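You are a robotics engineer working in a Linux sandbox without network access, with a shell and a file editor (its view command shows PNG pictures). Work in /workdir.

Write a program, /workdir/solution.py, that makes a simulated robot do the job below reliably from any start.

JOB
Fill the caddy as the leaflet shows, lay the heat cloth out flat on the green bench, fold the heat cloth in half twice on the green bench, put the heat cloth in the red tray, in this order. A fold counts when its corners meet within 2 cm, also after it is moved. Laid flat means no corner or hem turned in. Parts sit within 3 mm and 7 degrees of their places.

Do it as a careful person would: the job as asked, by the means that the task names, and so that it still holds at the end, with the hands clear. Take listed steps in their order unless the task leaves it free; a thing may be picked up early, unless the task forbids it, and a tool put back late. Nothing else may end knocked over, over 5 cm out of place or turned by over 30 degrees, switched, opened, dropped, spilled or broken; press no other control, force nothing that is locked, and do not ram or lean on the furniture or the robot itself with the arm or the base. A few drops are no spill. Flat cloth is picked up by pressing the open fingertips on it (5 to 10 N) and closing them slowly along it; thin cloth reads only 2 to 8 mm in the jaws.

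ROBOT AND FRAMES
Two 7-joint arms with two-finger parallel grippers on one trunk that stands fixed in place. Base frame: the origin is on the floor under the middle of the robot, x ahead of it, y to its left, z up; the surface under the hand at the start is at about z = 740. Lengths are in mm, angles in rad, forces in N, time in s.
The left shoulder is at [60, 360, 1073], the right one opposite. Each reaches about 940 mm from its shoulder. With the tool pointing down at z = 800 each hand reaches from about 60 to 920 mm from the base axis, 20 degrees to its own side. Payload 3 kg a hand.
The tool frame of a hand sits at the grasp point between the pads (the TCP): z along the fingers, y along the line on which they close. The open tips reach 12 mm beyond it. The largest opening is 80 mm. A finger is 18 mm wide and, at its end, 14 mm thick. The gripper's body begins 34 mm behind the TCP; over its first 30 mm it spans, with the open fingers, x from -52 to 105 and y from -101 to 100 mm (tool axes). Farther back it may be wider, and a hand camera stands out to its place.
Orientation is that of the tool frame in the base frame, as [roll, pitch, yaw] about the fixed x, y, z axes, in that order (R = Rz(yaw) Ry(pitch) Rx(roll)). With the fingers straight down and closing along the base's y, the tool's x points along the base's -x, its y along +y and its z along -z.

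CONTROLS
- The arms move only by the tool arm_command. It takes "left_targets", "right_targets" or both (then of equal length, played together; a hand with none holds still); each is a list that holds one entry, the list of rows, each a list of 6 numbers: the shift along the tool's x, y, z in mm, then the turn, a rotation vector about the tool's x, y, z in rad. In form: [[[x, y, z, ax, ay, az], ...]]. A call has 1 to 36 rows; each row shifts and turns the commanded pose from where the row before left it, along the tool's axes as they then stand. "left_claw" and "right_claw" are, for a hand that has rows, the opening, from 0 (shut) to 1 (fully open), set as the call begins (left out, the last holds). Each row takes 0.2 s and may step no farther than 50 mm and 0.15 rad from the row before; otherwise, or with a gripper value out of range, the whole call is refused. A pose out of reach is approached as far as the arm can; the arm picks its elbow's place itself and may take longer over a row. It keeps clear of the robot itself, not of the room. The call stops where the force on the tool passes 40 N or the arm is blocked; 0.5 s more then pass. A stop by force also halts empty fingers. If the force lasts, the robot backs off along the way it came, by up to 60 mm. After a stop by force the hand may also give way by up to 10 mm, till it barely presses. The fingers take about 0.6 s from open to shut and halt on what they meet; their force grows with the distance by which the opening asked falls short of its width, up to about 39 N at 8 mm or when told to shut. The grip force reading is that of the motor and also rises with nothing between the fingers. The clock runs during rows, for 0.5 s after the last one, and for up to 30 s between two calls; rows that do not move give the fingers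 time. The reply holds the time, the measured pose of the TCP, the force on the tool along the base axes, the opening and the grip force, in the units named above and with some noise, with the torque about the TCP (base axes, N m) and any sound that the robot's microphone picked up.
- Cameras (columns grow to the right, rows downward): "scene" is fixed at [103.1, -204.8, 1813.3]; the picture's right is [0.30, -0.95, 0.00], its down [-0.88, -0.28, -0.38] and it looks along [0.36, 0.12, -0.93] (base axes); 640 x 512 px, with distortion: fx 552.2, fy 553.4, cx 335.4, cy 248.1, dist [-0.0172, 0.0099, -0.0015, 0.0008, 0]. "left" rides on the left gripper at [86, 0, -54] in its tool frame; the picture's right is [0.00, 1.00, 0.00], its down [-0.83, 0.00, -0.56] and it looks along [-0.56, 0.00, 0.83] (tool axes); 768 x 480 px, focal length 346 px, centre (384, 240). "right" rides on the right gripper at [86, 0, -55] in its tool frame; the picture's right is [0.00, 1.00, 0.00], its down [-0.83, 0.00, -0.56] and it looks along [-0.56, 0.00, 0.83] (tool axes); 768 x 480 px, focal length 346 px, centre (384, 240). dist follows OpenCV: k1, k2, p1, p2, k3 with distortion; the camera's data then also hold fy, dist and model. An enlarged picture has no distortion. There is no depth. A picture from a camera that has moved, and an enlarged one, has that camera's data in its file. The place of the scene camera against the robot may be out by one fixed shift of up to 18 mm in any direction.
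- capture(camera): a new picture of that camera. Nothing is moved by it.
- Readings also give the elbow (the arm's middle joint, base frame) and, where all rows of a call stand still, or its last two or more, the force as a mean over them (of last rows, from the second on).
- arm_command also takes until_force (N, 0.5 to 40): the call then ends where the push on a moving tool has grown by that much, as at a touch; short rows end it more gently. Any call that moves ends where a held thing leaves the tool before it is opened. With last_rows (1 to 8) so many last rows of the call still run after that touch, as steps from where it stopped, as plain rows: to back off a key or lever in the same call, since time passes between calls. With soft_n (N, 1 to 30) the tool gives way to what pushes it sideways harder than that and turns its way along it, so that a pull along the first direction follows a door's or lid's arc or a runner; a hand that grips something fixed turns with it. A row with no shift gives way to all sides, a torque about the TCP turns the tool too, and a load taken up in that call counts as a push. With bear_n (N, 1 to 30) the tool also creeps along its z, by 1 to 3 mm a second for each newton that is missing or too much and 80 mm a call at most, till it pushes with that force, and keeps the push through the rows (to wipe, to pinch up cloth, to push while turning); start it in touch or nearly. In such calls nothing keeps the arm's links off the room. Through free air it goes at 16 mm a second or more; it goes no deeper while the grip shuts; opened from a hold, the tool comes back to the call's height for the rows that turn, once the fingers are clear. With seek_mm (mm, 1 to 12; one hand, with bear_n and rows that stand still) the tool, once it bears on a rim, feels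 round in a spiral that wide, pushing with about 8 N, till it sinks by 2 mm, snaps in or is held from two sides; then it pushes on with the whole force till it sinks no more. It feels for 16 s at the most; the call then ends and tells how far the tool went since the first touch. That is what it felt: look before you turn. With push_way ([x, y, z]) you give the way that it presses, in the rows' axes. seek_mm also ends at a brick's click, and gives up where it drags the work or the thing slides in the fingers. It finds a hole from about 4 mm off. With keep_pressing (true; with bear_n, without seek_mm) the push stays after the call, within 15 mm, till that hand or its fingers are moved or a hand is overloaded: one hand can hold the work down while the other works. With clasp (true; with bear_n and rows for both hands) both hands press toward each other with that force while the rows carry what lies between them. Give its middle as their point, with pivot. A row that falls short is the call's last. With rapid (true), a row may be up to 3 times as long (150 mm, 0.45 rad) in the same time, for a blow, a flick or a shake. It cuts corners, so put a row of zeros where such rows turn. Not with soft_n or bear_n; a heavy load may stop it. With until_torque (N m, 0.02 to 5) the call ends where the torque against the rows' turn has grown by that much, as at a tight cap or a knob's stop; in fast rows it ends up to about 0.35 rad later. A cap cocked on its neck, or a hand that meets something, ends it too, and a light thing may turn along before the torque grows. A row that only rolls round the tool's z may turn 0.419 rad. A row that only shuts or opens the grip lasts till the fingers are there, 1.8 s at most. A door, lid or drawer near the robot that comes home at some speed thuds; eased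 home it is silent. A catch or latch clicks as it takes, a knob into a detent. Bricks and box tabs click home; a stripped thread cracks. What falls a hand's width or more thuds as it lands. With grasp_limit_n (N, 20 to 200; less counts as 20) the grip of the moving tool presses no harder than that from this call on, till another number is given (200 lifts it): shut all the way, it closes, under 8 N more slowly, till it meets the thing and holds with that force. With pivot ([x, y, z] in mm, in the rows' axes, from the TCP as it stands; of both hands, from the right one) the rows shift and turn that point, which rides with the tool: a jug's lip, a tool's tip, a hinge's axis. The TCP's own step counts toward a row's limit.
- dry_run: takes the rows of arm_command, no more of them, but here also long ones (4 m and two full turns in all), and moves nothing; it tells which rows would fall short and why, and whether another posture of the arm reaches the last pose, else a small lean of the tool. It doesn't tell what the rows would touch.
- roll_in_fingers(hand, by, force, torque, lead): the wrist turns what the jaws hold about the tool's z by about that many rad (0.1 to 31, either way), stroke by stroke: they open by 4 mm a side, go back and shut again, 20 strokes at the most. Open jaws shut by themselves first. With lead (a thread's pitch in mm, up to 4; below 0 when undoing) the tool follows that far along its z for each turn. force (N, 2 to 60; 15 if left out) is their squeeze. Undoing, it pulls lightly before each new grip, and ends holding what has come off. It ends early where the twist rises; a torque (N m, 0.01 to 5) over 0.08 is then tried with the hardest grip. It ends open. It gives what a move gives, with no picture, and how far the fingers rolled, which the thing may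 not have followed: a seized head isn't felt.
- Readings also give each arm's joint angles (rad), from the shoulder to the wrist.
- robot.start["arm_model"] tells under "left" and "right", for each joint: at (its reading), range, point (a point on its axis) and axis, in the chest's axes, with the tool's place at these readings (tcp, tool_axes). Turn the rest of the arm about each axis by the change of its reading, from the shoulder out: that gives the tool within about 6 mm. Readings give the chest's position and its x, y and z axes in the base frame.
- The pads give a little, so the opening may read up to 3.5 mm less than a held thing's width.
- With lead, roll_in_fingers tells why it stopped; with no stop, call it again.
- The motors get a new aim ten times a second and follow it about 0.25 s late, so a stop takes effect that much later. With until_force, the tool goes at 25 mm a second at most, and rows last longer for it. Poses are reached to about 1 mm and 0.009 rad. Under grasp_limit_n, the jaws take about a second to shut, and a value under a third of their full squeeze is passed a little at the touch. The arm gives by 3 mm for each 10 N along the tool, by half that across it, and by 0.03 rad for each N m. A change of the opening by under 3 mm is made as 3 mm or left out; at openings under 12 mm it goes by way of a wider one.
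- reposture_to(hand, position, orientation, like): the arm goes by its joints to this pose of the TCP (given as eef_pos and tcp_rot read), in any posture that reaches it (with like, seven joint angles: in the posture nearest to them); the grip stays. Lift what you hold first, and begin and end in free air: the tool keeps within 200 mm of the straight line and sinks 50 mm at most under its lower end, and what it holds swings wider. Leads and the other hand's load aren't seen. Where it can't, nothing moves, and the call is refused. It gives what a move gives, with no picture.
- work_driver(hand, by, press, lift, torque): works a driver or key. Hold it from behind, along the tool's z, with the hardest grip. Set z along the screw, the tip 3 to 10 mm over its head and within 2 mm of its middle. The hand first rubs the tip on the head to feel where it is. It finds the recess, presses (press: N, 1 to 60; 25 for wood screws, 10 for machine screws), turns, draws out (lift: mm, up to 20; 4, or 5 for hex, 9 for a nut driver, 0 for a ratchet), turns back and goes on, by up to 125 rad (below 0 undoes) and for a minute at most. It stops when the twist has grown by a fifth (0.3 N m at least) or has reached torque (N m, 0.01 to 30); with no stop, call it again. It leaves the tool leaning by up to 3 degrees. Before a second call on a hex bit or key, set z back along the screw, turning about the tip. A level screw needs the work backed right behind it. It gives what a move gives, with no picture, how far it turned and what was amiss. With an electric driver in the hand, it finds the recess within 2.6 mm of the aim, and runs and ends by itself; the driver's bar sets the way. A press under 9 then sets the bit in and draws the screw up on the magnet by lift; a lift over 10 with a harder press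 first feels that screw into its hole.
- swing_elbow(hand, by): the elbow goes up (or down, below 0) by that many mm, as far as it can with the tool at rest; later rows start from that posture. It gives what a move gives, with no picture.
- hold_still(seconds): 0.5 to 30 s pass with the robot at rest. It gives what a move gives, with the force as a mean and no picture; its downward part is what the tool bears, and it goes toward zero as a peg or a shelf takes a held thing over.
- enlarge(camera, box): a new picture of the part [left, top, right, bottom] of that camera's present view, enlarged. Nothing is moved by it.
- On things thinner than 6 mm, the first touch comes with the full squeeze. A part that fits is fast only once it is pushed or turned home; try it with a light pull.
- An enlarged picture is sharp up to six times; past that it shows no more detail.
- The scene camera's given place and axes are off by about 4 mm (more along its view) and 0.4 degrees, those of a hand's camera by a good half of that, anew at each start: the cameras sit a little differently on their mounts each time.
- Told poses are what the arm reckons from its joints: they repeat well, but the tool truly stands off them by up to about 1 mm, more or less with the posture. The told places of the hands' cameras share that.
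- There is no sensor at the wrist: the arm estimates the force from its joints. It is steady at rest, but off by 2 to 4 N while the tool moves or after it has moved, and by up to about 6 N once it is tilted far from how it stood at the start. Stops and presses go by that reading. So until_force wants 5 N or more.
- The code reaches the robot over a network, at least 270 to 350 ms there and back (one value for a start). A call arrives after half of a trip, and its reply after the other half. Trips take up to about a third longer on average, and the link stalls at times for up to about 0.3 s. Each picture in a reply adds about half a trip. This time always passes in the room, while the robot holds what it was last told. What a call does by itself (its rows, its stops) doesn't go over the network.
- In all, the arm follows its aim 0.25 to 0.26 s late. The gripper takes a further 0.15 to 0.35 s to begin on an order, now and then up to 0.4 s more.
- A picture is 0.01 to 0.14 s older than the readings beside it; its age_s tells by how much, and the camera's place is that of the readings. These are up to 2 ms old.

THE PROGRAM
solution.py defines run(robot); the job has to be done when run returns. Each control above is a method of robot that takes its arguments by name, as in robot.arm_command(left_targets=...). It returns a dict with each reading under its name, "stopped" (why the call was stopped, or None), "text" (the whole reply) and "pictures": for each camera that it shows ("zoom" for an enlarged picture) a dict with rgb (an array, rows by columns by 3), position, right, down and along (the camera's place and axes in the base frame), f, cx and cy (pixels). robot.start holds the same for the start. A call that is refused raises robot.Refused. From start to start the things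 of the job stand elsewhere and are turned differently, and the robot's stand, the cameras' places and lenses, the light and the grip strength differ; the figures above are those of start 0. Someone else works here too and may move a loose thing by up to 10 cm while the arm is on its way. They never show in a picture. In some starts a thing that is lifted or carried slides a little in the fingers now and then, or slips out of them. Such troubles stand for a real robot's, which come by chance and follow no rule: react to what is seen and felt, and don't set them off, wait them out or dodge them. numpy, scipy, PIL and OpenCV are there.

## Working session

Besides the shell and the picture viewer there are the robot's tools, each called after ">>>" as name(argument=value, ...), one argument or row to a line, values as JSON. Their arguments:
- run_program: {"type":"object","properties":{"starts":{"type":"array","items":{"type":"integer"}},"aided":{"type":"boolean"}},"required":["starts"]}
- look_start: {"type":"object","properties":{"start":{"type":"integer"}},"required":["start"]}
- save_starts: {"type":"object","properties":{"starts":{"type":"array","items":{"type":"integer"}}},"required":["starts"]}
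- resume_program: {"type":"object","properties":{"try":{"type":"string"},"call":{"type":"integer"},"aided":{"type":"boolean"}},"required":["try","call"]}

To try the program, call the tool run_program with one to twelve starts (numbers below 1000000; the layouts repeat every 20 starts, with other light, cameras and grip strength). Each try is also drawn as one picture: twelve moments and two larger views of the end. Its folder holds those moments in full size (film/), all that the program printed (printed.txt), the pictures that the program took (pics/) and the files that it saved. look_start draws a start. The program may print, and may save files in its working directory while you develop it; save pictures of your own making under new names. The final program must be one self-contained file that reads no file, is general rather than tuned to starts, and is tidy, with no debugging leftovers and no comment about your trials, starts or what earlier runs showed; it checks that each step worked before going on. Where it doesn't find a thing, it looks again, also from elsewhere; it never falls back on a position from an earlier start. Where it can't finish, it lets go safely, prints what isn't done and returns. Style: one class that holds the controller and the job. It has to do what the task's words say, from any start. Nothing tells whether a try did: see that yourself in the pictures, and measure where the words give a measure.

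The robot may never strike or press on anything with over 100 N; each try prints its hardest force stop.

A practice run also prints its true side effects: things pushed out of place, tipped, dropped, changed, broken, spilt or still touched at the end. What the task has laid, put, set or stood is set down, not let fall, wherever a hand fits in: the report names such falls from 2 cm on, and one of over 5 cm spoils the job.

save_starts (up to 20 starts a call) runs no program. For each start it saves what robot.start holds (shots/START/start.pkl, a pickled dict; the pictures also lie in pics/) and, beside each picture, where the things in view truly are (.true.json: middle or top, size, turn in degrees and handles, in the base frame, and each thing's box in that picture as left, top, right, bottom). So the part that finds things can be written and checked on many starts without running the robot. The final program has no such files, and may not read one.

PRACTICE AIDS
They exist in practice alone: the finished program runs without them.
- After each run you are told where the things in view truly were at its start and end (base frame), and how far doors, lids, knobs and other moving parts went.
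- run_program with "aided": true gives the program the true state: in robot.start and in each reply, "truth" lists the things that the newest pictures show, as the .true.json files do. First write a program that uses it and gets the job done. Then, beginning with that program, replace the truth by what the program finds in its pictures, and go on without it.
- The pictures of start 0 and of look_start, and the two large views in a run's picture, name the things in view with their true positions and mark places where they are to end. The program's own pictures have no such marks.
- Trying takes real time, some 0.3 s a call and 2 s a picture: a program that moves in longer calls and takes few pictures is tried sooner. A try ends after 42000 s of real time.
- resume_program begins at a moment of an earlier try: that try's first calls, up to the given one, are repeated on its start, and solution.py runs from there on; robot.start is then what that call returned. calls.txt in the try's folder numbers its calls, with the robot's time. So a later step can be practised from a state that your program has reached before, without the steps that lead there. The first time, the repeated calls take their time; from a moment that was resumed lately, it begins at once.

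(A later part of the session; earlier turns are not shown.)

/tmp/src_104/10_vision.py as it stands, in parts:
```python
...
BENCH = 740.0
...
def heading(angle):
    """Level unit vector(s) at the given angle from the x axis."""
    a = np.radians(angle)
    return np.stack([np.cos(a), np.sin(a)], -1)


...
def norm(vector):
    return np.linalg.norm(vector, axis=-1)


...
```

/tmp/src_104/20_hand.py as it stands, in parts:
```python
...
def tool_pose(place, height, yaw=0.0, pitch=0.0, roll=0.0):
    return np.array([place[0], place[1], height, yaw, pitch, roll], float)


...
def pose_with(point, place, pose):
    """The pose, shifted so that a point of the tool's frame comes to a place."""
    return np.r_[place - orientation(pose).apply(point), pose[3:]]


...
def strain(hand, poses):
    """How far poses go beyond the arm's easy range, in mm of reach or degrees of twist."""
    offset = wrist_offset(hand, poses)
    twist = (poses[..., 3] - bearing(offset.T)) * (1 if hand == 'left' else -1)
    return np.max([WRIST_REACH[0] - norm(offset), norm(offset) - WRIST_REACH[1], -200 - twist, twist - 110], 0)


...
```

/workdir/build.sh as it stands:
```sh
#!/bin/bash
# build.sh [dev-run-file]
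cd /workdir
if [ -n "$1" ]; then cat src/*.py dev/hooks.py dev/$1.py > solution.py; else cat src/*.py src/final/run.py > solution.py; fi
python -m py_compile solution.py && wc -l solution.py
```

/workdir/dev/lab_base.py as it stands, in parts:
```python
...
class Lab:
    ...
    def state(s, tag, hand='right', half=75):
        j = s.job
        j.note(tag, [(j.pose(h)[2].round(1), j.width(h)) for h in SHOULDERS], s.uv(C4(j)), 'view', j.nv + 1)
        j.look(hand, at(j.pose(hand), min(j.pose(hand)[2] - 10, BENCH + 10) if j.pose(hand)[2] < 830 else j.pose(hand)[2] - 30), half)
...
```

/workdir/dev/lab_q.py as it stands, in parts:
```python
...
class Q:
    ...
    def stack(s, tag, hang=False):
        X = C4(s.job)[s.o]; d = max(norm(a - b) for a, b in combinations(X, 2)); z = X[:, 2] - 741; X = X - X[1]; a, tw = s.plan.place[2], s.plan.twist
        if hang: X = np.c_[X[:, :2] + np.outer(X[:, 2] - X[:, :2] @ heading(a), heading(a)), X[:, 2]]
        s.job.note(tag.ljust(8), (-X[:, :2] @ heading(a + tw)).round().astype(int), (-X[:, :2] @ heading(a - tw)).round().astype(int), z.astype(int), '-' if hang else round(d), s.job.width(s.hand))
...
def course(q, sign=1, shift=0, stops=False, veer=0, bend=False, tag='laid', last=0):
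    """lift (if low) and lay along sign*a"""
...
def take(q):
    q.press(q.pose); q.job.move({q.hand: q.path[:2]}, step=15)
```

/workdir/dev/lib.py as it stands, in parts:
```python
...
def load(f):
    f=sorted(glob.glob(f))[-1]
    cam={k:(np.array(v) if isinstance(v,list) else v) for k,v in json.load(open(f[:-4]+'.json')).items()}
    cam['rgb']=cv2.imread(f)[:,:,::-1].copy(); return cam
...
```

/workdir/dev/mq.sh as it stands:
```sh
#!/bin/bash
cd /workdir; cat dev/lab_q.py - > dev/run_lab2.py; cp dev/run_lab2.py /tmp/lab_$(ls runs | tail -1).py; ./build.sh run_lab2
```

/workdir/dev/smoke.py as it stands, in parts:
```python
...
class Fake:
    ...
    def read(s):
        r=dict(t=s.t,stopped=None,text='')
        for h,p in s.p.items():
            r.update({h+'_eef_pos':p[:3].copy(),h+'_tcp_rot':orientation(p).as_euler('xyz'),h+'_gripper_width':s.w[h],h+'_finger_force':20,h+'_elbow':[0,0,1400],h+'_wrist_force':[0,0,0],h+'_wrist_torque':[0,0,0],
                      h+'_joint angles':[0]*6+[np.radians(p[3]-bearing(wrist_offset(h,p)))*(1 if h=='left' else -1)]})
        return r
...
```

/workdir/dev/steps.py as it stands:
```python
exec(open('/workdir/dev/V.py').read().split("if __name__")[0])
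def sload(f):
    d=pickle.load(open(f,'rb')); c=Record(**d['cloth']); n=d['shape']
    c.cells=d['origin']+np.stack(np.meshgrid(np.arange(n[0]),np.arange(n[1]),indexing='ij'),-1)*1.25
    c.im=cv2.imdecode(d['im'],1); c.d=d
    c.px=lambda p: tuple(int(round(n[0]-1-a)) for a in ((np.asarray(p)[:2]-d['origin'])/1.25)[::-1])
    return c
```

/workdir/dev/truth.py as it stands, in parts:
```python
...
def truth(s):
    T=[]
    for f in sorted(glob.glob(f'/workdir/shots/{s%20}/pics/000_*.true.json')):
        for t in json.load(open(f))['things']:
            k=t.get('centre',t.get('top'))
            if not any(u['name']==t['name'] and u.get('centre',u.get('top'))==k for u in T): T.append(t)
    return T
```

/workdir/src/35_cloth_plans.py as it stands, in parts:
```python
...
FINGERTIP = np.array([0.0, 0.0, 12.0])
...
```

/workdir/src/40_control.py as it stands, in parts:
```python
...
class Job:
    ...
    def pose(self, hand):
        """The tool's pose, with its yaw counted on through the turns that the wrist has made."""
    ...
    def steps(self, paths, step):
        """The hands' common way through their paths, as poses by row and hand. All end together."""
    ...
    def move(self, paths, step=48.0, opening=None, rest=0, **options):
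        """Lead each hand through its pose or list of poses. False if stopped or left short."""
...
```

```bash
cd /workdir; for d in runs/107_*; do echo "== $d"; grep -E "stack|ironed|drawn|UNFIN|ALL DONE|ATTEMPT|Traceback|FOLDED" $d/log.txt | sed -E 's/ironed.*\(/ironed (/; s/FOLDED ([0-9.]+) (\[[^]]*\]).*\] (\(.*)$/F \1 \2 \3/; s/drawn (\w+) ([0-9.]+) .*(\[[0-9]+\])\).*/drawn \1 \2 \3/; s/\(\[\[.*\]\], //' | cut -c1-130; done
```

```text
== runs/107_start172
[308] UNFINISHED the left hand cannot get to [ 206. -266. 1005.]
== runs/107_start173
[314] ATTEMPT 0
[992] UNFINISHED dev time limit
== runs/107_start174
[311] ATTEMPT 0
[520] ironed ('', [6, 7])
[541] F 330.0 [168.28 168.78 331.6  340.49] ('', [6, 7])
[588] stack [0 3 1 2] crease [24  0 22 13] spine [-4  0 -4  7] z [0 0 4 6] 25 [3.4]
[604] stack [0 3 1 2] crease [23  0 21 15] spine [-6  0 -8  0] z [0 0 4 6] 24 [3.4]
[607] stack [0 3 1 2] crease [22  0 19 16] spine [ -8   0 -10  -1] z [0 0 4 6] 23 [3.4]
[630] F 165.0 [156.82 167.83 170.43 181.84] [24])
[666] drawn True 3.5 [19]
[691] F 165.0 [164.98 169.73 170.55 174.05] [19])
[691] ALL DONE
== runs/107_start175
[307] ATTEMPT 0
[572] ironed ('', [2, 6])
[593] F 330.0 [167.61 168.59 329.71 339.01] ('', [2, 6])
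[640] stack [3 0 1 2] crease [ 1  0  3 16] spine [-13   0   4  -4] z [ 0  2  8 10] 21 [3.8]
[655] stack [3 0 1 2] crease [ 6  0 -4  4] spine [-9  0  5  1] z [ 0  2 11 14] 21 [3.5]
[659] stack [3 0 1 2] crease [10  0 -4  5] spine [-6  0  6  1] z [ 0  2  8 10] 20 [3.5]
[705] F 165.0 [164.48 164.86 174.94 181.01] [20])
[739] drawn True 4.2 [15]
[762] F 165.0 [166.03 168.   169.02 174.26] [15])
[762] ALL DONE
== runs/107_start176
[327] ATTEMPT 0
[783] ironed ('', [2, 5])
[805] F 330.0 [168.93 169.07 331.59 337.63] ('', [2, 5])
[848] stack [2 1 0 3] crease [-11   0   9  -2] spine [-2  0 -5  6] z [0 1 6 8] 21 [3.4]
[863] stack [2 1 0 3] crease [-12   0   4   1] spine [4 0 3 5] z [ 0  1  9 13] 19 [3.4]
[867] stack [2 1 0 3] crease [-13   0   5   1] spine [5 0 3 5] z [ 0  1  9 12] 20 [3.1]
[915] F 165.0 [157.6  162.67 175.78 179.22] [20])
[973] drawn True 5.5 [17]
[1002] F 165.0 [164.98 165.55 173.68 175.12] [17])
[1002] ALL DONE
== runs/107_start177
[304] ATTEMPT 0
[894] ironed [45, 67, 333, 333, 334, 342])
[914] F 330.0 [180.25 185.56 291.58 320.91] [45, 69, 294, 308, 313, 317])
[979] ATTEMPT 1
[1030] UNFINISHED dev time limit
== runs/107_start178
[304] ATTEMPT 0
[941] UNFINISHED dev time limit
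== runs/107_start179
[329] ATTEMPT 0
[682] ironed ('', [5, 5])
[703] F 330.0 [169.07 169.21 326.59 341.36] ('', [4, 6])
[744] stack [1 2 0 3] crease [20  0 25 15] spine [-5  0 -3  0] z [0 0 2 4] 25 [3.4]
[759] stack [1 2 0 3] crease [19  0 17  9] spine [-9  0 -5 -1] z [0 2 2 4] 21 [3.4]
[763] stack [1 2 0 3] crease [19  0 18 10] spine [-10   0  -6  -3] z [0 2 2 4] 22 [3.3]
[786] F 165.0 [163.   164.38 176.42 181.27] [22])
[822] drawn True 3.8 [21]
[854] F 165.0 [163.12 165.35 176.71 177.16] [21])
[854] ALL DONE
== runs/107_start180
[305] ATTEMPT 0
[660] ironed ('', [6, 9])
[681] F 330.0 [166.57 170.3  330.57 341.64] ('', [6, 9])
[728] stack [0 1 2 3] crease [ 1  0 23 20] spine [ -6   0 -19 -16] z [0 0 1 1] 29 [3.7]
[743] stack [0 1 2 3] crease [ 4  0 19 17] spine [ -6   0 -18 -15] z [0 0 1 0] 26 [3.7]
[746] stack [0 1 2 3] crease [ 3  0 17 16] spine [ -4   0 -16 -14] z [0 0 1 0] 24 [3.4]
[773] F 165.0 [165.68 167.02 177.99 181.62] [25])
[832] ATTEMPT 1
[930] UNFINISHED dev time limit
== runs/107_start181
[368] ATTEMPT 0
[809] ironed ('', [7, 11])
[831] F 330.0 [168.5  168.71 328.11 344.31] ('', [7, 11])
[873] stack [2 1 0 3] crease [-16   0   6 -19] spine [ 9  0  2 12] z [ 0  1  2 11] 29 [3.6]
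[889] stack [2 1 0 3] crease [-18   0   0 -21] spine [11  0  2 11] z [ 0  1  4 10] 26 [3.6]
[893] stack [2 1 0 3] crease [-17   0   1 -21] spine [12  0  2 12] z [0 1 4 9] 25 [3.4]
[915] F 165.0 [154.86 169.89 172.81 187.61] [25])
[972] drawn True 3.6 [26]
[1006] F 165.0 [156.79 168.08 177.08 184.13] [26])
[1006] ALL DONE
== runs/107_start183
[378] ATTEMPT 0
[835] ironed ('', [9, 10])
[856] F 330.0 [168.37 169.54 335.32 339.63] ('', [9, 10])
[898] stack [3 2 1 0] crease [-26   0   4  -4] spine [ 8  0  0 25] z [0 0 4 7] 32 [3.2]
[977] ATTEMPT 1
[1002] UNFINISHED dev time limit
== runs/107_start184
[337] ATTEMPT 0
[714] ironed ('', [15, 35])
[735] F 330.0 [165.66 169.79 329.91 336.08] ('', [14, 35])
[781] stack [0 3 2 1] crease [-13   0   7 -10] spine [ 5  0  2 17] z [ 1  2  3 10] 24 [3.7]
[796] stack [0 3 2 1] crease [ -6   0   4 -12] spine [ 5  0  5 19] z [ 1  4  6 11] 23 [3.7]
[800] stack [0 3 2 1] crease [ -6   0   4 -10] spine [ 4  0  5 16] z [ 2  4  6 11] 20 [3.5]
[845] F 165.0 [163.73 168.7  172.21 184.98] [21])
[880] drawn True 4.2 [16]
[914] F 165.0 [163.58 165.89 168.66 170.18] [15])
[914] ALL DONE
```

```bash
cd /workdir && cat dev/G.py; for d in runs/107_start{174,175,176,179,180,181,183,184}; do python3 - $d <<'E'
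import sys,pickle,glob,re
d=sys.argv[1]
L=[l for l in open(d+'/log.txt')]
i=[k for k,l in enumerate(L) if 'halve to' in l][0]
print(d, [re.search(r'STEP (\d+)',l).group(1) for l in L[:i] if 'STEP' in l][-3:], [l.strip() for l in L[i-8:i+3] if 'pinch' in l])
E
done
```

```text
# G.py W C run:start:a-b ... -> cropped montage of steps
import sys; exec(open('/workdir/dev/steps.py').read())
W,C=int(sys.argv[1]),int(sys.argv[2]); ims=[]
for a in sys.argv[3:]:
    r,s,n=a.split(':'); d=sorted(glob.glob(f'/workdir/runs/{r}_start{s}'))[-1]
    ns=[k for p in n.split(',') for k in (range(int(p.split('-')[0]),int(p.split('-')[1])+1) if '-' in p else [int(p)])]
    for k in ns:
        f=f'{d}/steps/{k:02d}.png'
        if not os.path.exists(f): ims.append(np.zeros((W,W,3))); continue
        im=cv2.imread(f)[...,::-1]; c=sload(f[:-3]+'pkl'); m=(c.outline.min(0)+c.outline.max(0))/2; x,y=c.px(m); h=int(os.environ.get('H',170))
        top=im[:26,:].copy(); im=np.pad(im,((200,200),(200,200),(0,0)))[y+200-h:y+200+h,x+200-h:x+200+h].copy()
        msk=(top.min(-1)>245)[:,:2*h]; im[:26][:,:msk.shape[1]][msk]=255
        cv2.putText(im,s,(4,2*h-6),0,0.7,(255,255,0),2); ims.append(im)
sheet(ims,C,W)
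runs/107_start174 ['2', '3', '4'] ["[450] pinch [('right', (754.6), 2.6, 17.1)]", "[501] pinch [('right', (754.8), 2.8, 9.8), ('left', (756.0), 2.3, 42.0)]"]
runs/107_start175 ['3', '4', '5'] ["[506] pinch [('left', (754.5), 2.9, 9.4)]", "[552] pinch [('right', (754.8), 2.6, 32.0), ('left', (755.8), 2.6, 31.9)]"]
runs/107_start176 ['6', '7', '8'] ["[717] pinch [('right', (755.6), 2.4, 37.8)]", "[763] pinch [('right', (754.5), 2.4, 38.0), ('left', (755.2), 2.4, 38.1)]"]
runs/107_start179 ['5', '6', '7'] ["[619] pinch [('right', (755.5), 2.2, 38.8)]", "[663] pinch [('right', (755.0), 2.4, 39.4), ('left', (755.2), 2.4, 38.7)]"]
runs/107_start180 ['5', '6', '7'] ["[601] pinch [('left', (754.9), 2.7, 13.4)]", "[641] pinch [('right', (755.8), 2.4, 30.8), ('left', (755.6), 2.6, 30.6)]"]
runs/107_start181 ['6', '7', '8'] ["[738] pinch [('right', (756.3), 2.3, 39.4)]", "[789] pinch [('right', (755.3), 2.5, 39.5), ('left', (753.9), 2.7, 15.1)]"]
runs/107_start183 ['6', '7', '8'] ["[765] pinch [('left', (755.4), 2.7, 13.8)]", "[816] pinch [('right', (754.6), 2.7, 18.1), ('left', (756.7), 2.7, 16.1)]"]
runs/107_start184 ['5', '6', '7'] ["[643] pinch [('right', (754.5), 2.4, 32.3)]", "[694] pinch [('right', (754.9), 2.4, 31.8), ('left', (753.9), 2.6, 12.9)]"]
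```

```bash
cd /workdir && H=200 python dev/G.py 330 6 107:174:4-8 107:175:5 107:175:6-9 107:179:7-11 107:181:8-10
```

```text
(no output)
```

View /workdir/v/m.png

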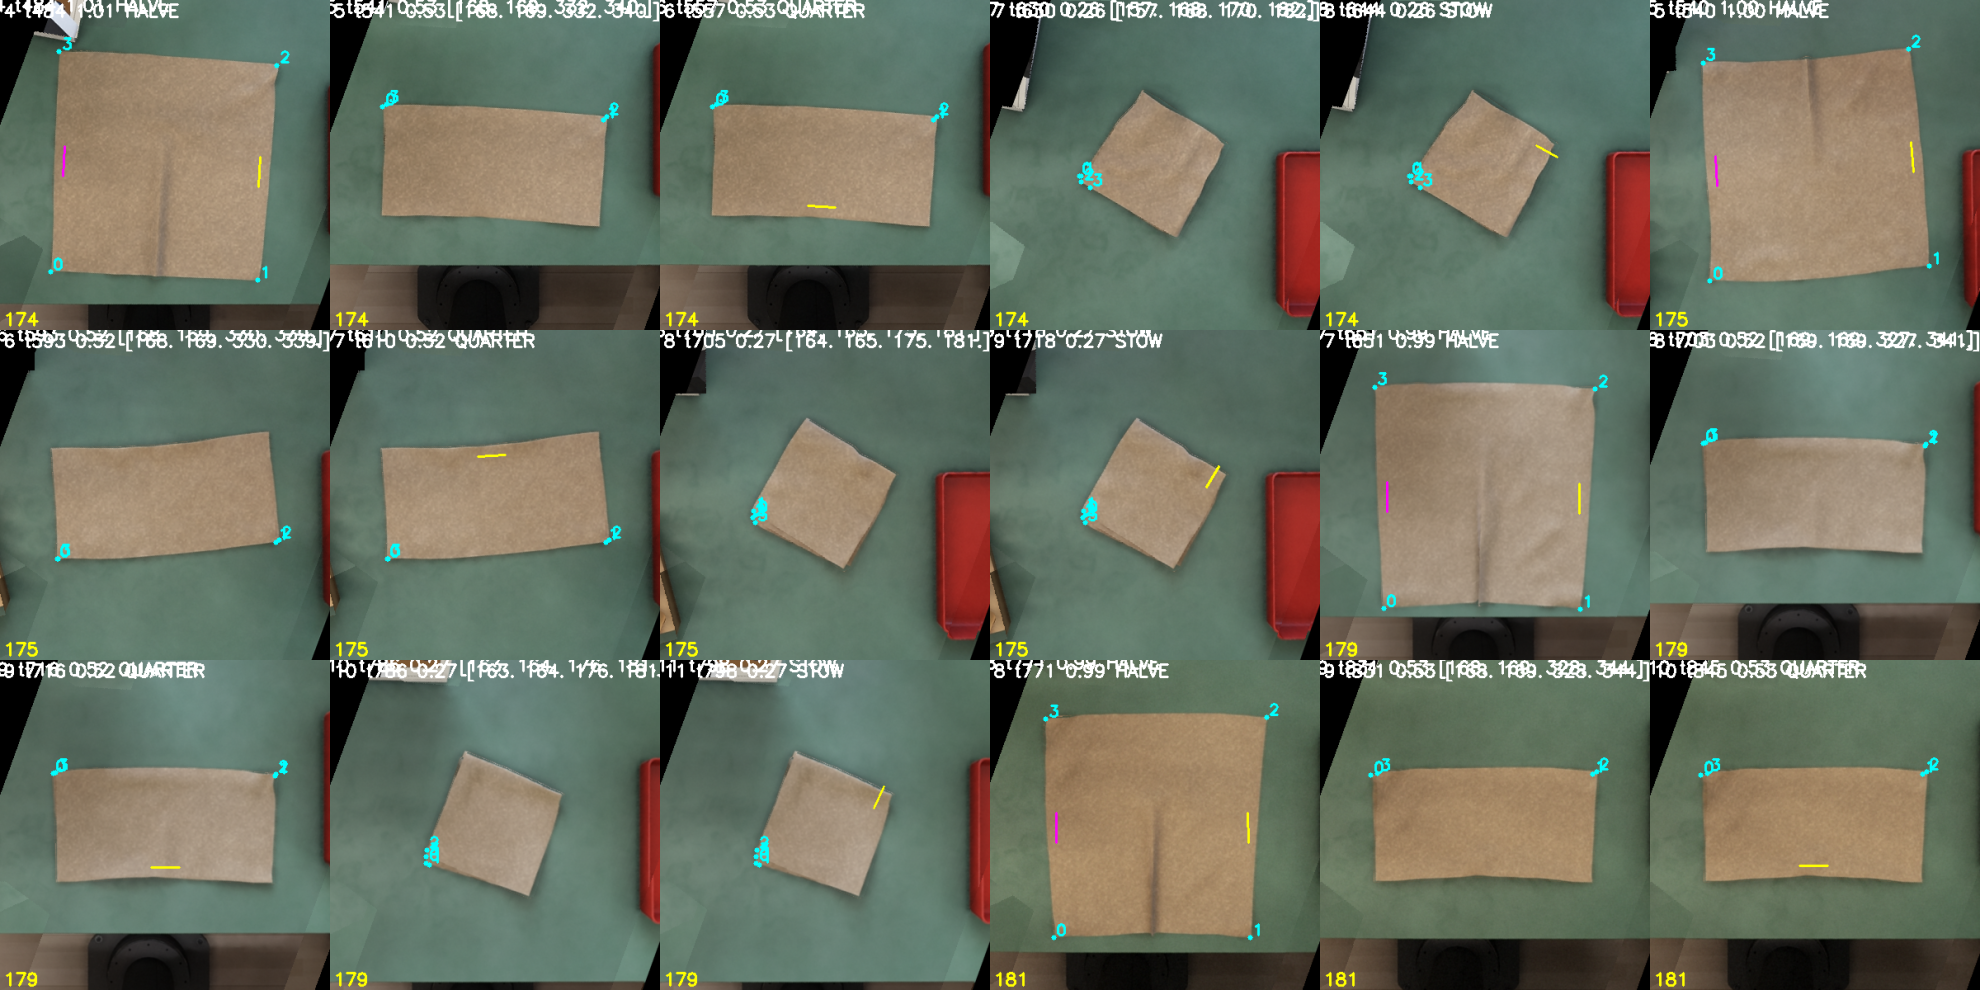

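```bash
cd /workdir && cat dev/steps.py && cat > /tmp/a.py <<'E'
exec(open('/workdir/dev/steps.py').read())
import re
for d in sorted(glob.glob('/workdir/runs/107_*')):
    L=open(d+'/log.txt').read().split('\n')
    i=[k for k,l in enumerate(L) if 'halve to' in l]
    if not i: continue
    n=int([re.search(r'STEP (\d+)',l).group(1) for l in L[:i[0]] if 'STEP' in l][-1])
    print(d[-3:], L[i[0]], [l[:90] for l in L if 'quarter to' in l][:1])
    for k in (n-1,n,n+1):
        c=sload(f'{d}/steps/{k:02d}.pkl'); X=np.array(c.truth['own_corners']); print('   ',k,X.astype(int).tolist(), norm(X-np.roll(X,-1,0)).round(), c.plan and [p.place.round() for p in c.plan.pinches.values()], getattr(c.plan,'below',None))
E
python /tmp/a.py
```

```text
exec(open('/workdir/dev/V.py').read().split("if __name__")[0])
def sload(f):
    d=pickle.load(open(f,'rb')); c=Record(**d['cloth']); n=d['shape']
    c.cells=d['origin']+np.stack(np.meshgrid(np.arange(n[0]),np.arange(n[1]),indexing='ij'),-1)*1.25
    c.im=cv2.imdecode(d['im'],1); c.d=d
    c.px=lambda p: tuple(int(round(n[0]-1-a)) for a in ((np.asarray(p)[:2]-d['origin'])/1.25)[::-1])
    return c
174 [484] halve to [470.   -30.   176.97] [336.1 330.1] ['[557] quarter to [630. -90. -75.] lead 87.2 right [405.43 -28.01 754.53 177.2   22.     0.']Traceback (most recent call last):
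  File "/tmp/a.py", line 10, in <module>
    c=sload(f'{d}/steps/{k:02d}.pkl'); X=np.array(c.truth['own_corners']); print('   ',k,X.astype(int).tolist(), norm(X-np.roll(X,-1,0)).round(), c.plan and [p.place.round() for p in c.plan.pinches.values()], getattr(c.plan,'below',None))
                                                  ^^^^^^^
AttributeError: 'types.SimpleNamespace' object has no attribute 'truth'
```

```bash
cd /workdir && sed -i "s/c.truth\[/c.d['truth'][/; s/c.plan/c.d['plan']/g" /tmp/a.py && python /tmp/a.py | cut -c1-220
```

```text
174 [484] halve to [470.   -30.   176.97] [336.1 330.1] ['[557] quarter to [630. -90. -75.] lead 87.2 right [405.43 -28.01 754.53 177.2   22.     0.']
    3 [[378, 158, 741], [363, -176, 741], [684, -196, 741], [711, 130, 741]] [334. 322. 327. 334.] [array([381., -10.])] None
    4 [[371, 147, 741], [358, -167, 741], [684, -196, 741], [705, 134, 741]] [314. 327. 331. 334.] [array([ 522., -170.]), array([538., 127.])] 176.97019409555935
    5 [[561, 137, 741], [541, -198, 741], [546, -202, 742], [565, 131, 742]] [336.   6. 334.   7.] None None
175 [540] halve to [490.   -70.     4.04] [-331.7   328.21] ['[610] quarter to [530. -50. -75.] lead 94.47 right [553.03 -66.57 754.53 184.47 -22.     0']
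    4 [[358, 73, 742], [379, -258, 741], [707, -236, 742], [687, 89, 741]] [332. 329. 326. 329.] [array([678., -75.])] None
    5 [[358, 73, 742], [381, -259, 741], [710, -228, 741], [689, 84, 741]] [333. 330. 313. 331.] [array([ 546., -233.]), array([525.,  64.])] 4.044017666054984
    6 [[392, 91, 746], [418, -240, 746], [421, -245, 745], [393, 90, 744]] [332.   6. 336.   2.] None None
176 [750] halve to [ 490.   -110.    187.46] [ 328.62 -342.45] ['[820] quarter to [630. -90. -60.] lead -83.13 right [ 424.12 -120.22  754.53    6.87  -22.']
    7 [[351, 36, 741], [394, -290, 751], [723, -252, 741], [682, 74, 741]] [329. 331. 329. 333.] [array([ 391., -127.])] None
    8 [[346, 14, 741], [387, -277, 750], [720, -255, 741], [676, 75, 741]] [294. 334. 333. 336.] [array([ 549., -257.]), array([511.,  33.])] 187.45758011037748
    9 [[551, 67, 746], [591, -266, 741], [595, -264, 742], [553, 66, 747]] [335.   5. 333.   2.] None None
177 [862] halve to [ 510.   -150.    183.12] [314.97 340.28] []
    10 [[391, -4, 741], [411, -325, 745], [706, -306, 741], [682, 20, 741]] [322. 296. 327. 292.] [array([ 417., -165.])] None
    11 [[385, -18, 741], [403, -310, 745], [704, -308, 741], [683, 21, 741]] [293. 301. 330. 301.] [array([ 557., -302.]), array([541., -10.])] 183.1246913259198
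    12 [[536, -48, 741], [406, -312, 741], [465, -348, 741], [581, -53, 741]] [294.  69. 317.  45.] None None
179 [651] halve to [530.   -30.   179.58] [-332.71  338.05] ['[716] quarter to [610. -50. -60.] lead -90.2 right [467.52 -31.6  754.53  -0.2  -22.     0']
    6 [[392, 158, 741], [390, -177, 741], [724, -180, 746], [726, 153, 741]] [335. 334. 333. 334.] [array([410., -10.])] None
    7 [[385, 140, 741], [384, -158, 741], [718, -181, 746], [721, 153, 741]] [298. 335. 334. 336.] [array([ 552., -157.]), array([554., 135.])] 179.5781843029393
    8 [[615, 139, 741], [611, -198, 743], [614, -199, 748], [616, 135, 742]] [337.   6. 334.   4.] None None
180 [628] halve to [510.   -70.    19.48] [-333.    339.28] ['[697] quarter to [ 510. -150.  -75.] lead 108.89 right [572.52 -50.78 754.53 198.89 -22.  ']
    6 [[257, -26, 741], [369, -333, 741], [681, -231, 746], [573, 80, 741]] [327. 328. 329. 333.] [array([616., -81.])] None
    7 [[262, -21, 741], [376, -334, 741], [681, -219, 746], [582, 71, 741]] [333. 326. 306. 333.] [array([ 526., -267.]), array([428.,  12.])] 19.481209732734612
    8 [[374, 63, 742], [484, -251, 741], [491, -256, 741], [379, 60, 741]] [333.   9. 335.   6.] None None
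181 [771] halve to [490.  -70.  180.1] [-330.5   340.43] ['[845] quarter to [ 610. -110.  -75.] lead -90.25 right [427.54 -68.85 754.53  -0.25 -22.  ']
    7 [[353, 101, 741], [351, -230, 741], [680, -238, 741], [683, 94, 744]] [331. 329. 332. 330.] [array([368., -66.])] None
    8 [[345, 83, 741], [345, -214, 742], [678, -239, 741], [676, 95, 744]] [297. 334. 334. 331.] [array([ 511., -211.]), array([511.,  79.])] 180.0972936142283
    9 [[570, 102, 742], [571, -234, 741], [575, -240, 742], [573, 92, 746]] [336.   7. 332.  11.] None None
183 [799] halve to [510.   -10.     2.47] [-337.71  328.59] ['[869] quarter to [510. -50. -75.] lead 91.68 left [575.1   -9.13 754.53   1.68  22.     0.']
    7 [[398, -200, 747], [732, -170, 741], [712, 149, 748], [381, 137, 741]] [335. 320. 331. 337.] [array([702., -12.])] None
    8 [[404, -199, 747], [734, -167, 741], [719, 140, 742], [388, 137, 741]] [332. 307. 331. 336.] [array([ 567., -173.]), array([554., 126.])] 2.4679759892442092
    9 [[432, -179, 748], [436, -171, 745], [431, 158, 745], [421, 156, 744]] [  9. 329.  10. 335.] None None
184 [678] halve to [ 570.   -150.     -0.79] [ 328.73 -336.81] ['[751] quarter to [ 630. -130.  -75.] lead 89.13 right [ 632.38 -153.04  754.53  179.13  -2']
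    6 [[395, -28, 741], [386, -354, 749], [717, -368, 747], [720, -43, 756]] [326. 331. 325. 326.] [array([ 705., -205.])] None
    7 [[401, -25, 741], [393, -356, 749], [726, -351, 747], [727, -59, 756]] [331. 333. 292. 328.] [array([ 559., -343.]), array([563., -53.])] -0.790613005969206
    8 [[489, 18, 747], [483, -311, 751], [490, -318, 741], [514, -6, 741]] [329.  14. 313.  35.] None None
```

```bash
cd /workdir && ls runs/107_start173/film | head -20; python3 -c "
import cv2,glob
f=sorted(glob.glob('runs/107_start173/film/*'))
print(f[-3:]); 
ims=[cv2.imread(x) for x in (f[0],f[-1],f[-2])]; print([i.shape for i in ims])
h=600; import numpy as np
cv2.imwrite('v/m.png',np.hstack([cv2.resize(i,(i.shape[1]*h//i.shape[0],h)) for i in ims[1:]]))"
```

```text
00_0s.png
01_54s.png
02_79s.png
03_122s.png
04_156s.png
05_238s.png
06_295s.png
07_418s.png
08_518s.png
09_722s.png
10_854s.png
11_992s.png
['runs/107_start173/film/09_722s.png', 'runs/107_start173/film/10_854s.png', 'runs/107_start173/film/11_992s.png']
[(400, 640, 3), (400, 640, 3), (400, 640, 3)]
```

View /workdir/v/m.png

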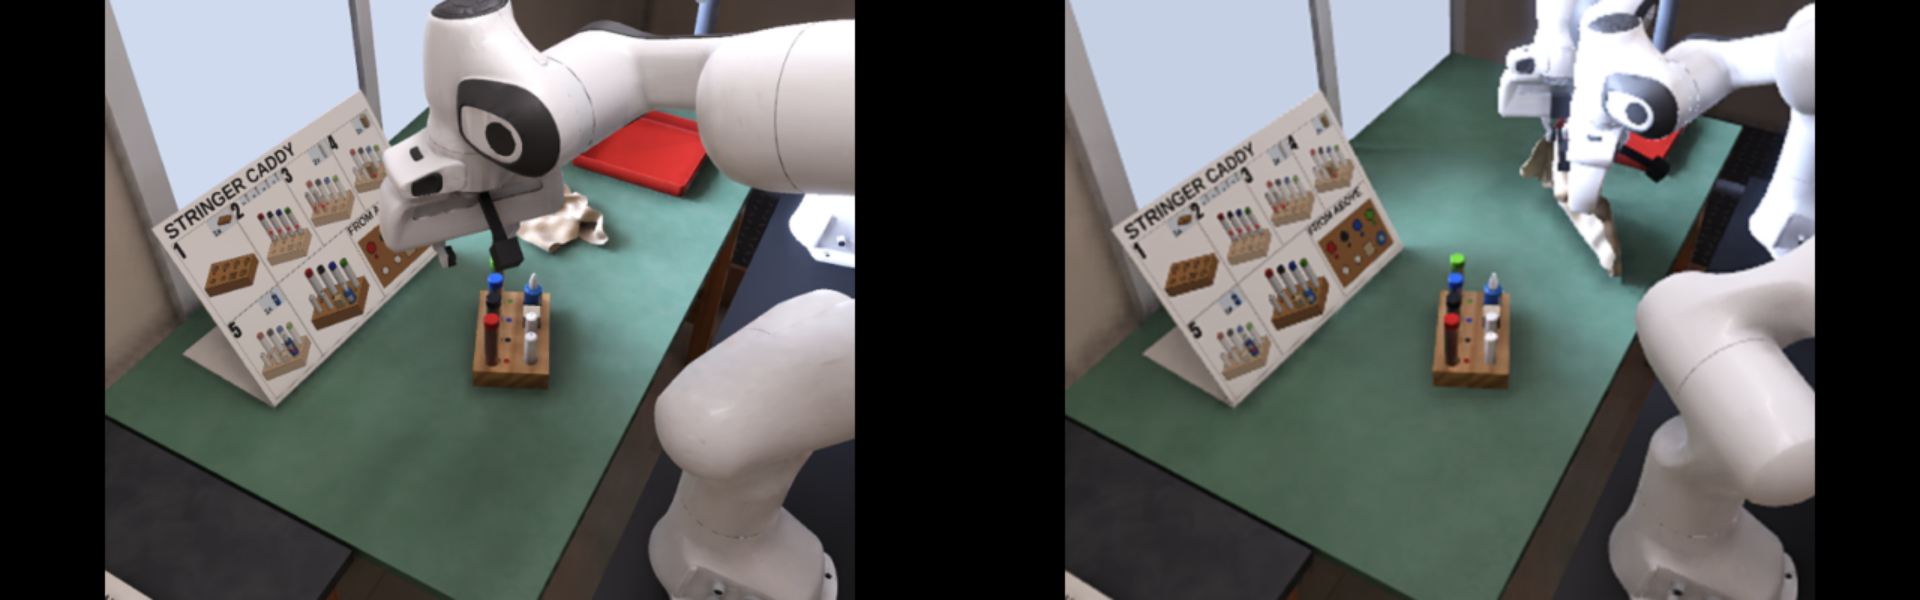

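```bash
cd /workdir && ls shots | head -30; ls shots/*/pics | head -10; cat dev/V.py | head -30; ls runs/107_start173/views | wc -l; python3 - <<'E'
import pickle,cv2,numpy as np
ims=[]
for r,n in (('173',1),('181',1)):
    d=pickle.load(open(f'/workdir/runs/107_start{r}/views/{n:03d}.pkl','rb')); ims.append(cv2.imdecode(d['png'],1)[...,::-1]); print(d['pose'])
cv2.imwrite('/workdir/v/m.png',np.hstack(ims))
E
```

```text
0
1
10
11
12
13
14
15
16
17
18
19
2
3
4
5
6
7
8
9
shots/0/pics:
000_left.json
000_left.png
000_left.true.json
000_right.json
000_right.png
000_right.true.json
000_scene.json
000_scene.png
000_scene.true.json
import sys,glob,pickle,time,os
sys.path.insert(0,'/workdir/dev')
for _f in sorted(glob.glob('/workdir/src/[123]*.py')): exec(open(_f).read())
np.set_printoptions(precision=2,suppress=True,linewidth=200)
def rundir(r): return sorted(glob.glob(f'/workdir/runs/{r}'))[-1] if glob.glob(f'/workdir/runs/{r}') else sorted(glob.glob(f'/workdir/runs/{r}*'))[-1]
def vload(r,n):
    d=pickle.load(open(f'{rundir(r)}/views/{n:03d}.pkl','rb')); p,A=d['told']
    v=make_view(dict(rgb=cv2.imdecode(d['png'],1),position=p,right=A[:,0],down=A[:,1],along=A[:,2],f=d['focal'],cx=d['centre'][0]+.5,cy=d['centre'][1]+.5),(d['pose'][:3],orientation(d['pose'])),d['width'])
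    v.cast=d['cast']; mount(v,d['err']); v.d=d; v.n=n; return v
def nviews(r): return len(glob.glob(f'{rundir(r)}/views/*.pkl'))
def sheet(ims,cols,W,name='/workdir/v/m.png'):
    ims=[cv2.resize(np.clip(i,0,255).astype(np.uint8),(W,int(i.shape[0]*W/i.shape[1])),interpolation=cv2.INTER_AREA) for i in ims]; H=max(i.shape[0] for i in ims)
    M=np.zeros((H*((len(ims)+cols-1)//cols),W*cols,3),np.uint8)
    for k,i in enumerate(ims): M[k//cols*H:k//cols*H+i.shape[0],k%cols*W:(k%cols+1)*W]=i if i.ndim==3 else i[...,None]
    cv2.imwrite(name,M[:,:,::-1])
def dots(im,px,col=(255,255,0),r=1):
    for p in np.reshape(px,(-1,2)): cv2.circle(im,(int(round(p[0])),int(round(p[1]))),r,col,-1)
    return im
def caption(im,t,s=0.9):
    im=np.ascontiguousarray(np.clip(im,0,255).astype(np.uint8)); cv2.putText(im,str(t),(5,int(28*s)),0,s,(255,255,0),2); return im
if __name__=='__main__':
    r=sys.argv[1]; ns=eval(f'list(range(1,{nviews(r)}+1))[{sys.argv[2]}]') if ':' in sys.argv[2] else [int(a) for a in sys.argv[2:]]
    V=[vload(r,n) for n in ns]; sheet([caption(v.rgb,f"{v.n} t{v.d['t']:.0f}") for v in V],int(os.environ.get('C',3)),int(os.environ.get('W',480)))
71
[ 4.90300000e+02 -1.97000000e+01  1.13610000e+03 -3.20435447e-01
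  3.39763973e+01 -9.12523289e-02]
[ 4.89500000e+02 -1.81000000e+01  1.13630000e+03  2.33392301e-02
  3.40909888e+01  9.12523289e-02]
```

View /workdir/v/m.png

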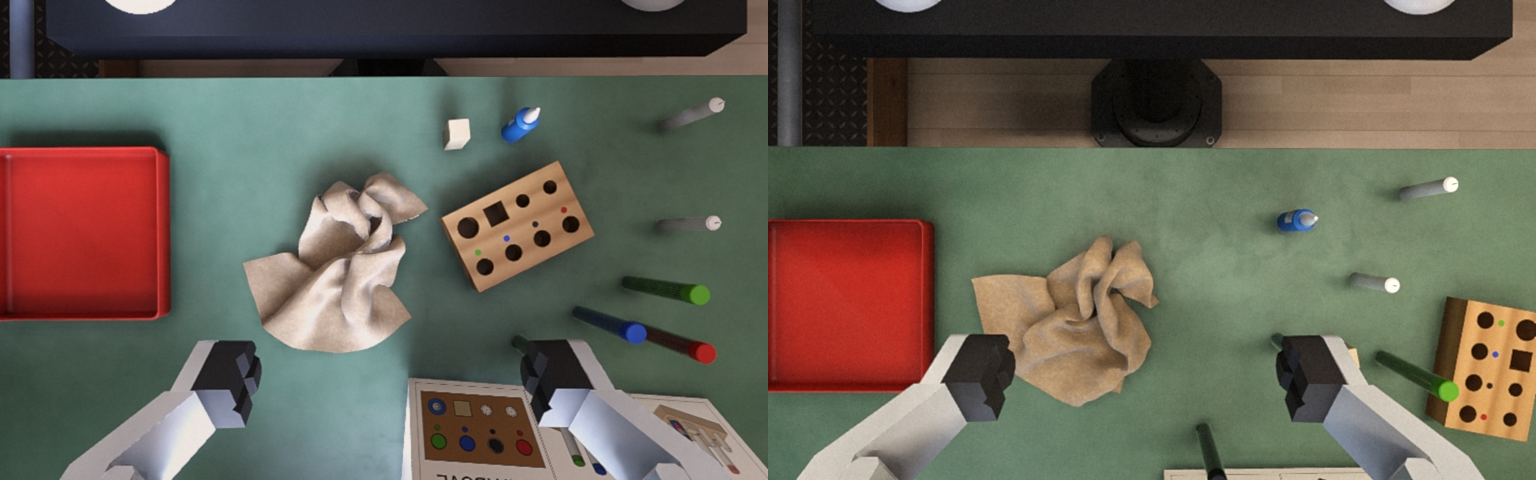

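```bash
cd /workdir && cat dev/lab_q.py; grep -h "quarter to\|halve to" runs/104_start15[69]/log.txt; python3 -c "
import sys; exec(open('/workdir/dev/steps.py').read())
for s in (156,159):
    d=pickle.load(open(f'/workdir/runs/104_start{s}/state.pkl','rb')); print(d['bench'],d['tray'],d['caddy'],d['square'])"; tail -n 12 runs/106*/log.txt | cut -c1-150
```

```text
def C4(job):
    t = [t for t in job.robot.capture(camera='scene')['truth'] if 'own_corners' in t]
    return np.array(t[0]['own_corners'])
def variant(job, **default):
    lines = open('/workdir/dev/variants.txt').read().strip().split('\n'); open('/workdir/dev/variants.txt', 'w').write('\n'.join(lines[1:]))
    job.note('VARIANT', lines[0]); return Record(**{**default, **eval('dict(' + lines[0] + ')')})
class Q:
    def __init__(s, job, src):
        import glob
        s.job = job; n = os.getcwd().split('start')[-1]
        s.d = next(d for d in (pickle.load(open(f, 'rb')) for f in sorted(glob.glob(f'/workdir/runs/{src}_start{n}/steps/*.pkl'))) if hasattr(d['plan'], 'twist'))
        s.plan = p = s.d['plan']; s.hand, = p.poses; s.pose = p.poses[s.hand]; s.path = p.paths[s.hand]; pi = p.pinches[s.hand]; job.tray = s.d['known']['tray']
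        C = C4(job); s.inward = u = heading(pi.along); s.middle = pi.place - 17 * u; s.v = v = -across(u) * np.sign(p.twist)
        R = np.c_[(C[:, :2] - s.middle) @ u, (C[:, :2] - s.middle) @ v, C[:, 2] - 741]; b = np.flatnonzero(R[:, 1] > 0); t = np.flatnonzero(R[:, 1] < 0)
        ib = b[R[b, 2].argmin()]; it = [k for k in t if (k - ib) % 2][0]
        if R[ib, 2] + R[it, 2] > R[:, 2].sum() / 2: ib = b[b != ib][0]; it = t[t != it][0]
        s.o = [b[b != ib][0], ib, it, t[t != it][0]]; s.half('half')
    def half(s, tag):
        C = C4(s.job)[s.o]; s.job.note(tag, 'in', ((C[:, :2] - s.middle) @ s.inward).round().astype(int), 'side', ((C[:, :2] - s.middle) @ s.v).round().astype(int), 'z', (C[:, 2] - 741).astype(int), [s.job.width(h) for h in SHOULDERS])
    def stack(s, tag, hang=False):
        X = C4(s.job)[s.o]; d = max(norm(a - b) for a, b in combinations(X, 2)); z = X[:, 2] - 741; X = X - X[1]; a, tw = s.plan.place[2], s.plan.twist
        if hang: X = np.c_[X[:, :2] + np.outer(X[:, 2] - X[:, :2] @ heading(a), heading(a)), X[:, 2]]
        s.job.note(tag.ljust(8), (-X[:, :2] @ heading(a + tw)).round().astype(int), (-X[:, :2] @ heading(a - tw)).round().astype(int), z.astype(int), '-' if hang else round(d), s.job.width(s.hand))
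    def lay(s, path=None, bend=True):
        j, h = s.job, s.hand; P = s.path if path is None else path
        j.move({h: P[2:4]}, step=25, rest=4); s.stack('hang', True)
        j.move({h: P[4:6]}, step=35); j.move({h: P[6:8]}, step=18)
        if bend: j.move({h: P[8:]}, step=4, rest=3)
        s.stack('laid')
    def relift(s):
        P, u = s.path, heading(s.plan.place[2])
        s.job.move({s.hand: [P[7] + (0, 0, 10, 0, 0, 0), P[7] + np.r_[-u * 60, 130, 0, 0, 0], P[7] + np.r_[-u * 160, 255, 0, 0, 0]]}, step=15)
    def press(s, pose, shut=0, first=17, force=7, high=10, rise=None):
        j, h = s.job, s.hand; j.touch({h: pose}, {h: high}); j.grip([h], None, rows=3, bear_n=force); p = j.pose(h)
        j.grip([h], first, rows=2, bear_n=force); j.move({h: p + (0, 0, rise or 2 + 0.3 * force, 0, 0, 0)}, step=4, rest=2); j.grip([h], shut, rows=3)
def run(robot):
    guarded(restore(robot, SRC), lambda job: exp(job, Q(job, SRC)))
def aim(job, hand, eye, target, half):
    d = np.array(target, float) - eye; yaw = bearing(d); yaw = OUTWARD[hand] + wrap(yaw - OUTWARD[hand])
    pose = pose_with(job.cameras[hand].offset, np.array(eye, float), tool_pose((0, 0), 0, yaw, -56 - np.degrees(np.arctan2(d[2], norm(d[:2])))))
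    job.note('aim', pose.round(), strain(hand, pose).round()); job.reach(hand, pose, 900, 80); job.look(hand, np.array(target, float), half); job.note('view', job.nv)
def iron(q, spots=(152, 120, 88, 56), z=3.0, inside=5):
    j, h, o = q.job, q.hand, OTHER[q.hand]; a, tw = q.plan.place[2], q.plan.twist; n, s = heading(a + tw), heading(a - tw)
    F = (j.pose(h)[:3] + orientation(j.pose(h)).apply(FINGERTIP))[:2]; M = C4(j)[q.o][[0, 3], :2].mean(0) + n * 163; w = unit(M - F)
    for k, d in enumerate(spots):
        yaw = OUTWARD[o] + wrap(bearing(-w) - OUTWARD[o])
        poses = [pose_with(FINGERTIP, at(F + w * d - n * inside, BENCH + z + 9 * abs(np.sin(np.radians(p)))), tool_pose((0, 0), 0, yaw + t, p * (1 if t == 0 else -1))) for p in (0, -10, -20) for t in (0, 180, -180)]
        pose = next((p for p in poses if strain(o, p) < 0 and clearance(p, 0, hand_points(j.pose(h)))[0] > 15), None)
        if pose is None: j.note('no room', d); continue
        if k == 0: j.reach(o, raised(pose, 830), 900, 0)
        j.move({o: pose + (0, 0, 28, 0, 0, 0)}, step=15); j.move({o: [pose + (0, 0, 4, 0, 0, 0), pose]}, step=4, rest=2); f = j.force(o)[2]
        j.move({o: pose + (0, 0, 28, 0, 0, 0)}, step=15); j.note('press', d, pose[3:].round(), f)
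    j.rise([o]); j.park(o); q.stack('pressed')
def course(q, sign=1, shift=0, stops=False, veer=0, bend=False, tag='laid', last=0):
    """lift (if low) and lay along sign*a"""
    j, h = q.job, q.hand; place, tw = q.plan.place, q.plan.twist; u = heading(place[2]) * sign
    end = place[:2] + u * 88 + heading(place[2]) * shift; lean = q.path[7] * (0, 0, 0, 1, 1, 1)
    P = np.array([pose_with(FINGERTIP, at(end + turned(u, veer) * ahead, BENCH + 3 + rise), lean) for ahead, rise in [(-290, 260), (-290, 232), (-112, 150), (-52, 82), (-10, 27), (0, 9)]])
    if strain(h, P).max() > 0: j.note('strain', strain(h, P).round())
    now = j.pose(h)
    if now[2] < 900:
        b = -q.u; j.move({h: [now + (0, 0, 10, 0, 0, 0), np.r_[now[:2] + b * 60, now[2] + 130, lean[3:]], np.r_[now[:2] + b * 160, now[2] + 255, lean[3:]]]}, step=15)
    q.u = u; keep = q.plan; q.plan = Record(place=np.r_[place[:2], bearing(u)], twist=tw * sign)
    j.move({h: P[:2]}, step=25, rest=4); q.stack('hang', True)
    if stops:
        for k, p in enumerate([P[1] + (P[2] - P[1]) * .4, P[1] + (P[2] - P[1]) * .7, P[2], (P[2] + P[3]) / 2, P[3], P[4]]):
            j.move({h: p}, step=30, rest=2); q.stack(f' z{p[2] - 755:.0f}')
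        j.move({h: P[5]}, step=18, rest=2)
    else:
        j.move({h: P[2:4]}, step=35); j.move({h: P[4:]}, step=18, rest=3)
    q.stack(f'{tag}{sign:+d}'); q.plan = keep
    if bend: j.move({h: q.path[8:] + np.r_[heading(place[2]) * shift, 0, 0, 0, 0]}, step=4, rest=3); q.stack('bent')
def take(q):
    q.press(q.pose); q.job.move({q.hand: q.path[:2]}, step=15)
[436] halve to [490.   -70.   186.96] [ 333.73 -332.52]
[506] quarter to [590. -90. -75.] lead -83.14 right [423.53 -78.12 754.53   6.86 -22.     0.  ] [ 607.93 -177.39  758.53   60.    -22.      0.  ]
[612] halve to [530.   -30.   179.05] [334.38 334.98]
[684] quarter to [670. -90. -75.] lead 89.49 right [461.26 -31.78 754.53 179.49  22.     0.  ] [ 698.17 -174.65  758.53  -30.     22.      0.  ]
[[ 325. -610.]
 [1020. -610.]
 [1020.  605.]
 [ 325.  605.]] [ 542. -474.    0.] [518.37 329.57 276.98] [ 540. -120.    5.]
[[ 365. -610.]
 [1060. -610.]
 [1060.  605.]
 [ 365.  605.]] [ 587. -384.    0.] [577.89 423.09  75.4 ] [570.   0.   0.]
[726]  z26     [-29   0   1  -4] [ 4  0  2 11] [ 0  0  4 10] 30 3.4
[728] laid+1   [-28   0   1  -6] [3 0 2 8] [ 1  0  6 12] 30 3.4
[737] hang     [-17   0  -8 -10] [ 6  0 -2  2] [24 16 23 22] - 3.4
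[743] laid-1   [-22   0   2  -2] [ 10   0 -16 -18] [0 5 2 0] 36 3.4
[753] hang     [-13   0  -6  -7] [ 3  0 -1  2] [22 15 20 18] - 3.4
[759] laid+1   [-23   0   3   2] [3 0 1 6] [2 0 1 8] 26 3.4
[768] hang     [-17   0  -6  -8] [ 7  0 -1  3] [21 14 19 18] - 3.4
[774] laid-1   [-23   0   3  -2] [ 16   0 -15 -16] [0 4 2 0] 40 3.4
[783] hang     [-15   0  -5  -7] [5 0 0 2] [22 15 19 18] - 3.4
[789] laid+1   [-23   0   3   1] [5 0 1 6] [2 0 0 8] 26 3.4
[793] bent     [-22   0   4   2] [6 0 0 6] [2 0 0 6] 27 3.4
[793] end
```

```bash
cd /workdir && cat >> dev/lab_q.py <<'E'
def edge(q, away=22, low=16, step=18, y0=-90, run=275, tag='edge', stops=False):
    j, h = q.job, q.hand; x = j.bench[:, 0].min(); keep = q.plan
    yaw = q.path[7][3] - keep.place[2]; yaw = min((yaw - 360, yaw, yaw + 360), key=lambda a: strain(h, tool_pose((x, y0), 900, a, q.path[7][4])))
    lean = np.r_[0, 0, 0, yaw, q.path[7][4], 0]
    P = np.array([pose_with(FINGERTIP, np.array([x + a, y0, BENCH + z]), lean) for a, z in [(-away, 265), (-away, low + 15), (-away + 15, low), (run - 20, low), (run, 12)]])
    j.note('strain', strain(h, P).round())
    now = j.pose(h)
    if now[2] < 900:
        b = -q.u; j.move({h: [now + (0, 0, 10, 0, 0, 0), np.r_[now[:2] + b * 60, now[2] + 130, now[3:]], np.r_[now[:2] + b * 160, now[2] + 255, now[3:]]]}, step=15)
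    q.u = heading(0); q.plan = Record(place=np.r_[0, 0, 0], twist=keep.twist)
    j.move({h: P[0]}, step=25, rest=6); q.stack('hang', True)
    j.move({h: P[1]}, step=20, rest=2); q.stack('low', True)
    if stops:
        for a in (100, 160, 200): j.move({h: [P[2] + (a, 0, 0, 0, 0, 0)]}, step=step); q.stack(f' at{a}', True)
        j.move({h: P[3:]}, step=step, rest=3)
    else: j.move({h: P[2:]}, step=step, rest=3)
    q.stack(tag); q.plan = keep
E
dev/mq.sh <<'E'
SRC='104'
def exp(job, q):
    take(q); edge(q); job.robot.capture(camera='scene'); edge(q, step=10); course(q); edge(q); edge(q, low=45); edge(q, step=30)
E
```

```text
2306 solution.py
```

>>> resume_program(
  try="104_start156",
  call=229,
  aided=true,
)

```text
start 156: the program ran to its end; ended at 636 s after 53 calls; force stops 0; side effects: kit tray was pushed out of place; heat cloth is still touched; picture: runs/108_start156/film.png
truly, at the start (base frame, mm): wooden caddy middle [520.0, 327.0, 757.0], turned -82.0 degrees; green stringer tube middle [617.0, 415.0, 797.0], turned -101.0 degrees; red stringer tube middle [622.0, 293.0, 797.0], turned -71.0 degrees; blue stringer tube middle [617.0, 201.0, 797.0], turned -62.0 degrees; black stringer tube middle [615.0, 124.0, 797.0], turned -69.0 degrees; short candle middle [412.0, 465.0, 779.0], turned -113.0 degrees; short candle middle [356.0, 261.0, 779.0], turned -127.0 degrees; candle block middle [559.0, 172.0, 765.0], turned -37.0 degrees; glue bottle middle [445.0, 543.0, 784.0], turned 109.0 degrees; heat cloth middle [537.0, -25.0, 759.0], its own corners [[526.0, 71.0, 747.0], [455.0, -52.0, 741.0], [498.0, -168.0, 741.0], [672.0, 14.0, 741.0]], 30% lying open; green bench top [670.0, -7.0, 740.0], turned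 90.0 degrees; leaflet middle [829.0, 302.0, 873.0], turned -99.0 degrees; red tray middle [540.0, -385.0, 755.0], turned -90.0 degrees
truly, at the end (base frame, mm): wooden caddy middle [519.0, 330.0, 757.0], turned -83.0 degrees; green stringer tube middle [554.0, 271.0, 805.0], turned -105.0 degrees; red stringer tube middle [539.0, 396.0, 805.0], turned -74.0 degrees; blue stringer tube middle [549.0, 313.0, 805.0], turned -65.0 degrees; black stringer tube middle [544.0, 354.0, 805.0], turned -71.0 degrees; short candle middle [489.0, 346.0, 787.0], turned -151.0 degrees; short candle middle [484.0, 387.0, 787.0], turned -130.0 degrees; candle block middle [493.0, 308.0, 773.0], turned -83.0 degrees; glue bottle middle [498.0, 268.0, 792.0], turned 107.0 degrees; heat cloth middle [510.0, -105.0, 747.0], its own corners [[398.0, -122.0, 748.0], [402.0, -122.0, 747.0], [407.0, -117.0, 741.0], [400.0, -91.0, 745.0]], 25% lying open; green bench top [670.0, -7.0, 740.0], turned 90.0 degrees; kit tray top [541.0, -472.0, 744.0], turned -90.0 degrees; red tray middle [541.0, -472.0, 755.0], turned -90.0 degrees
```

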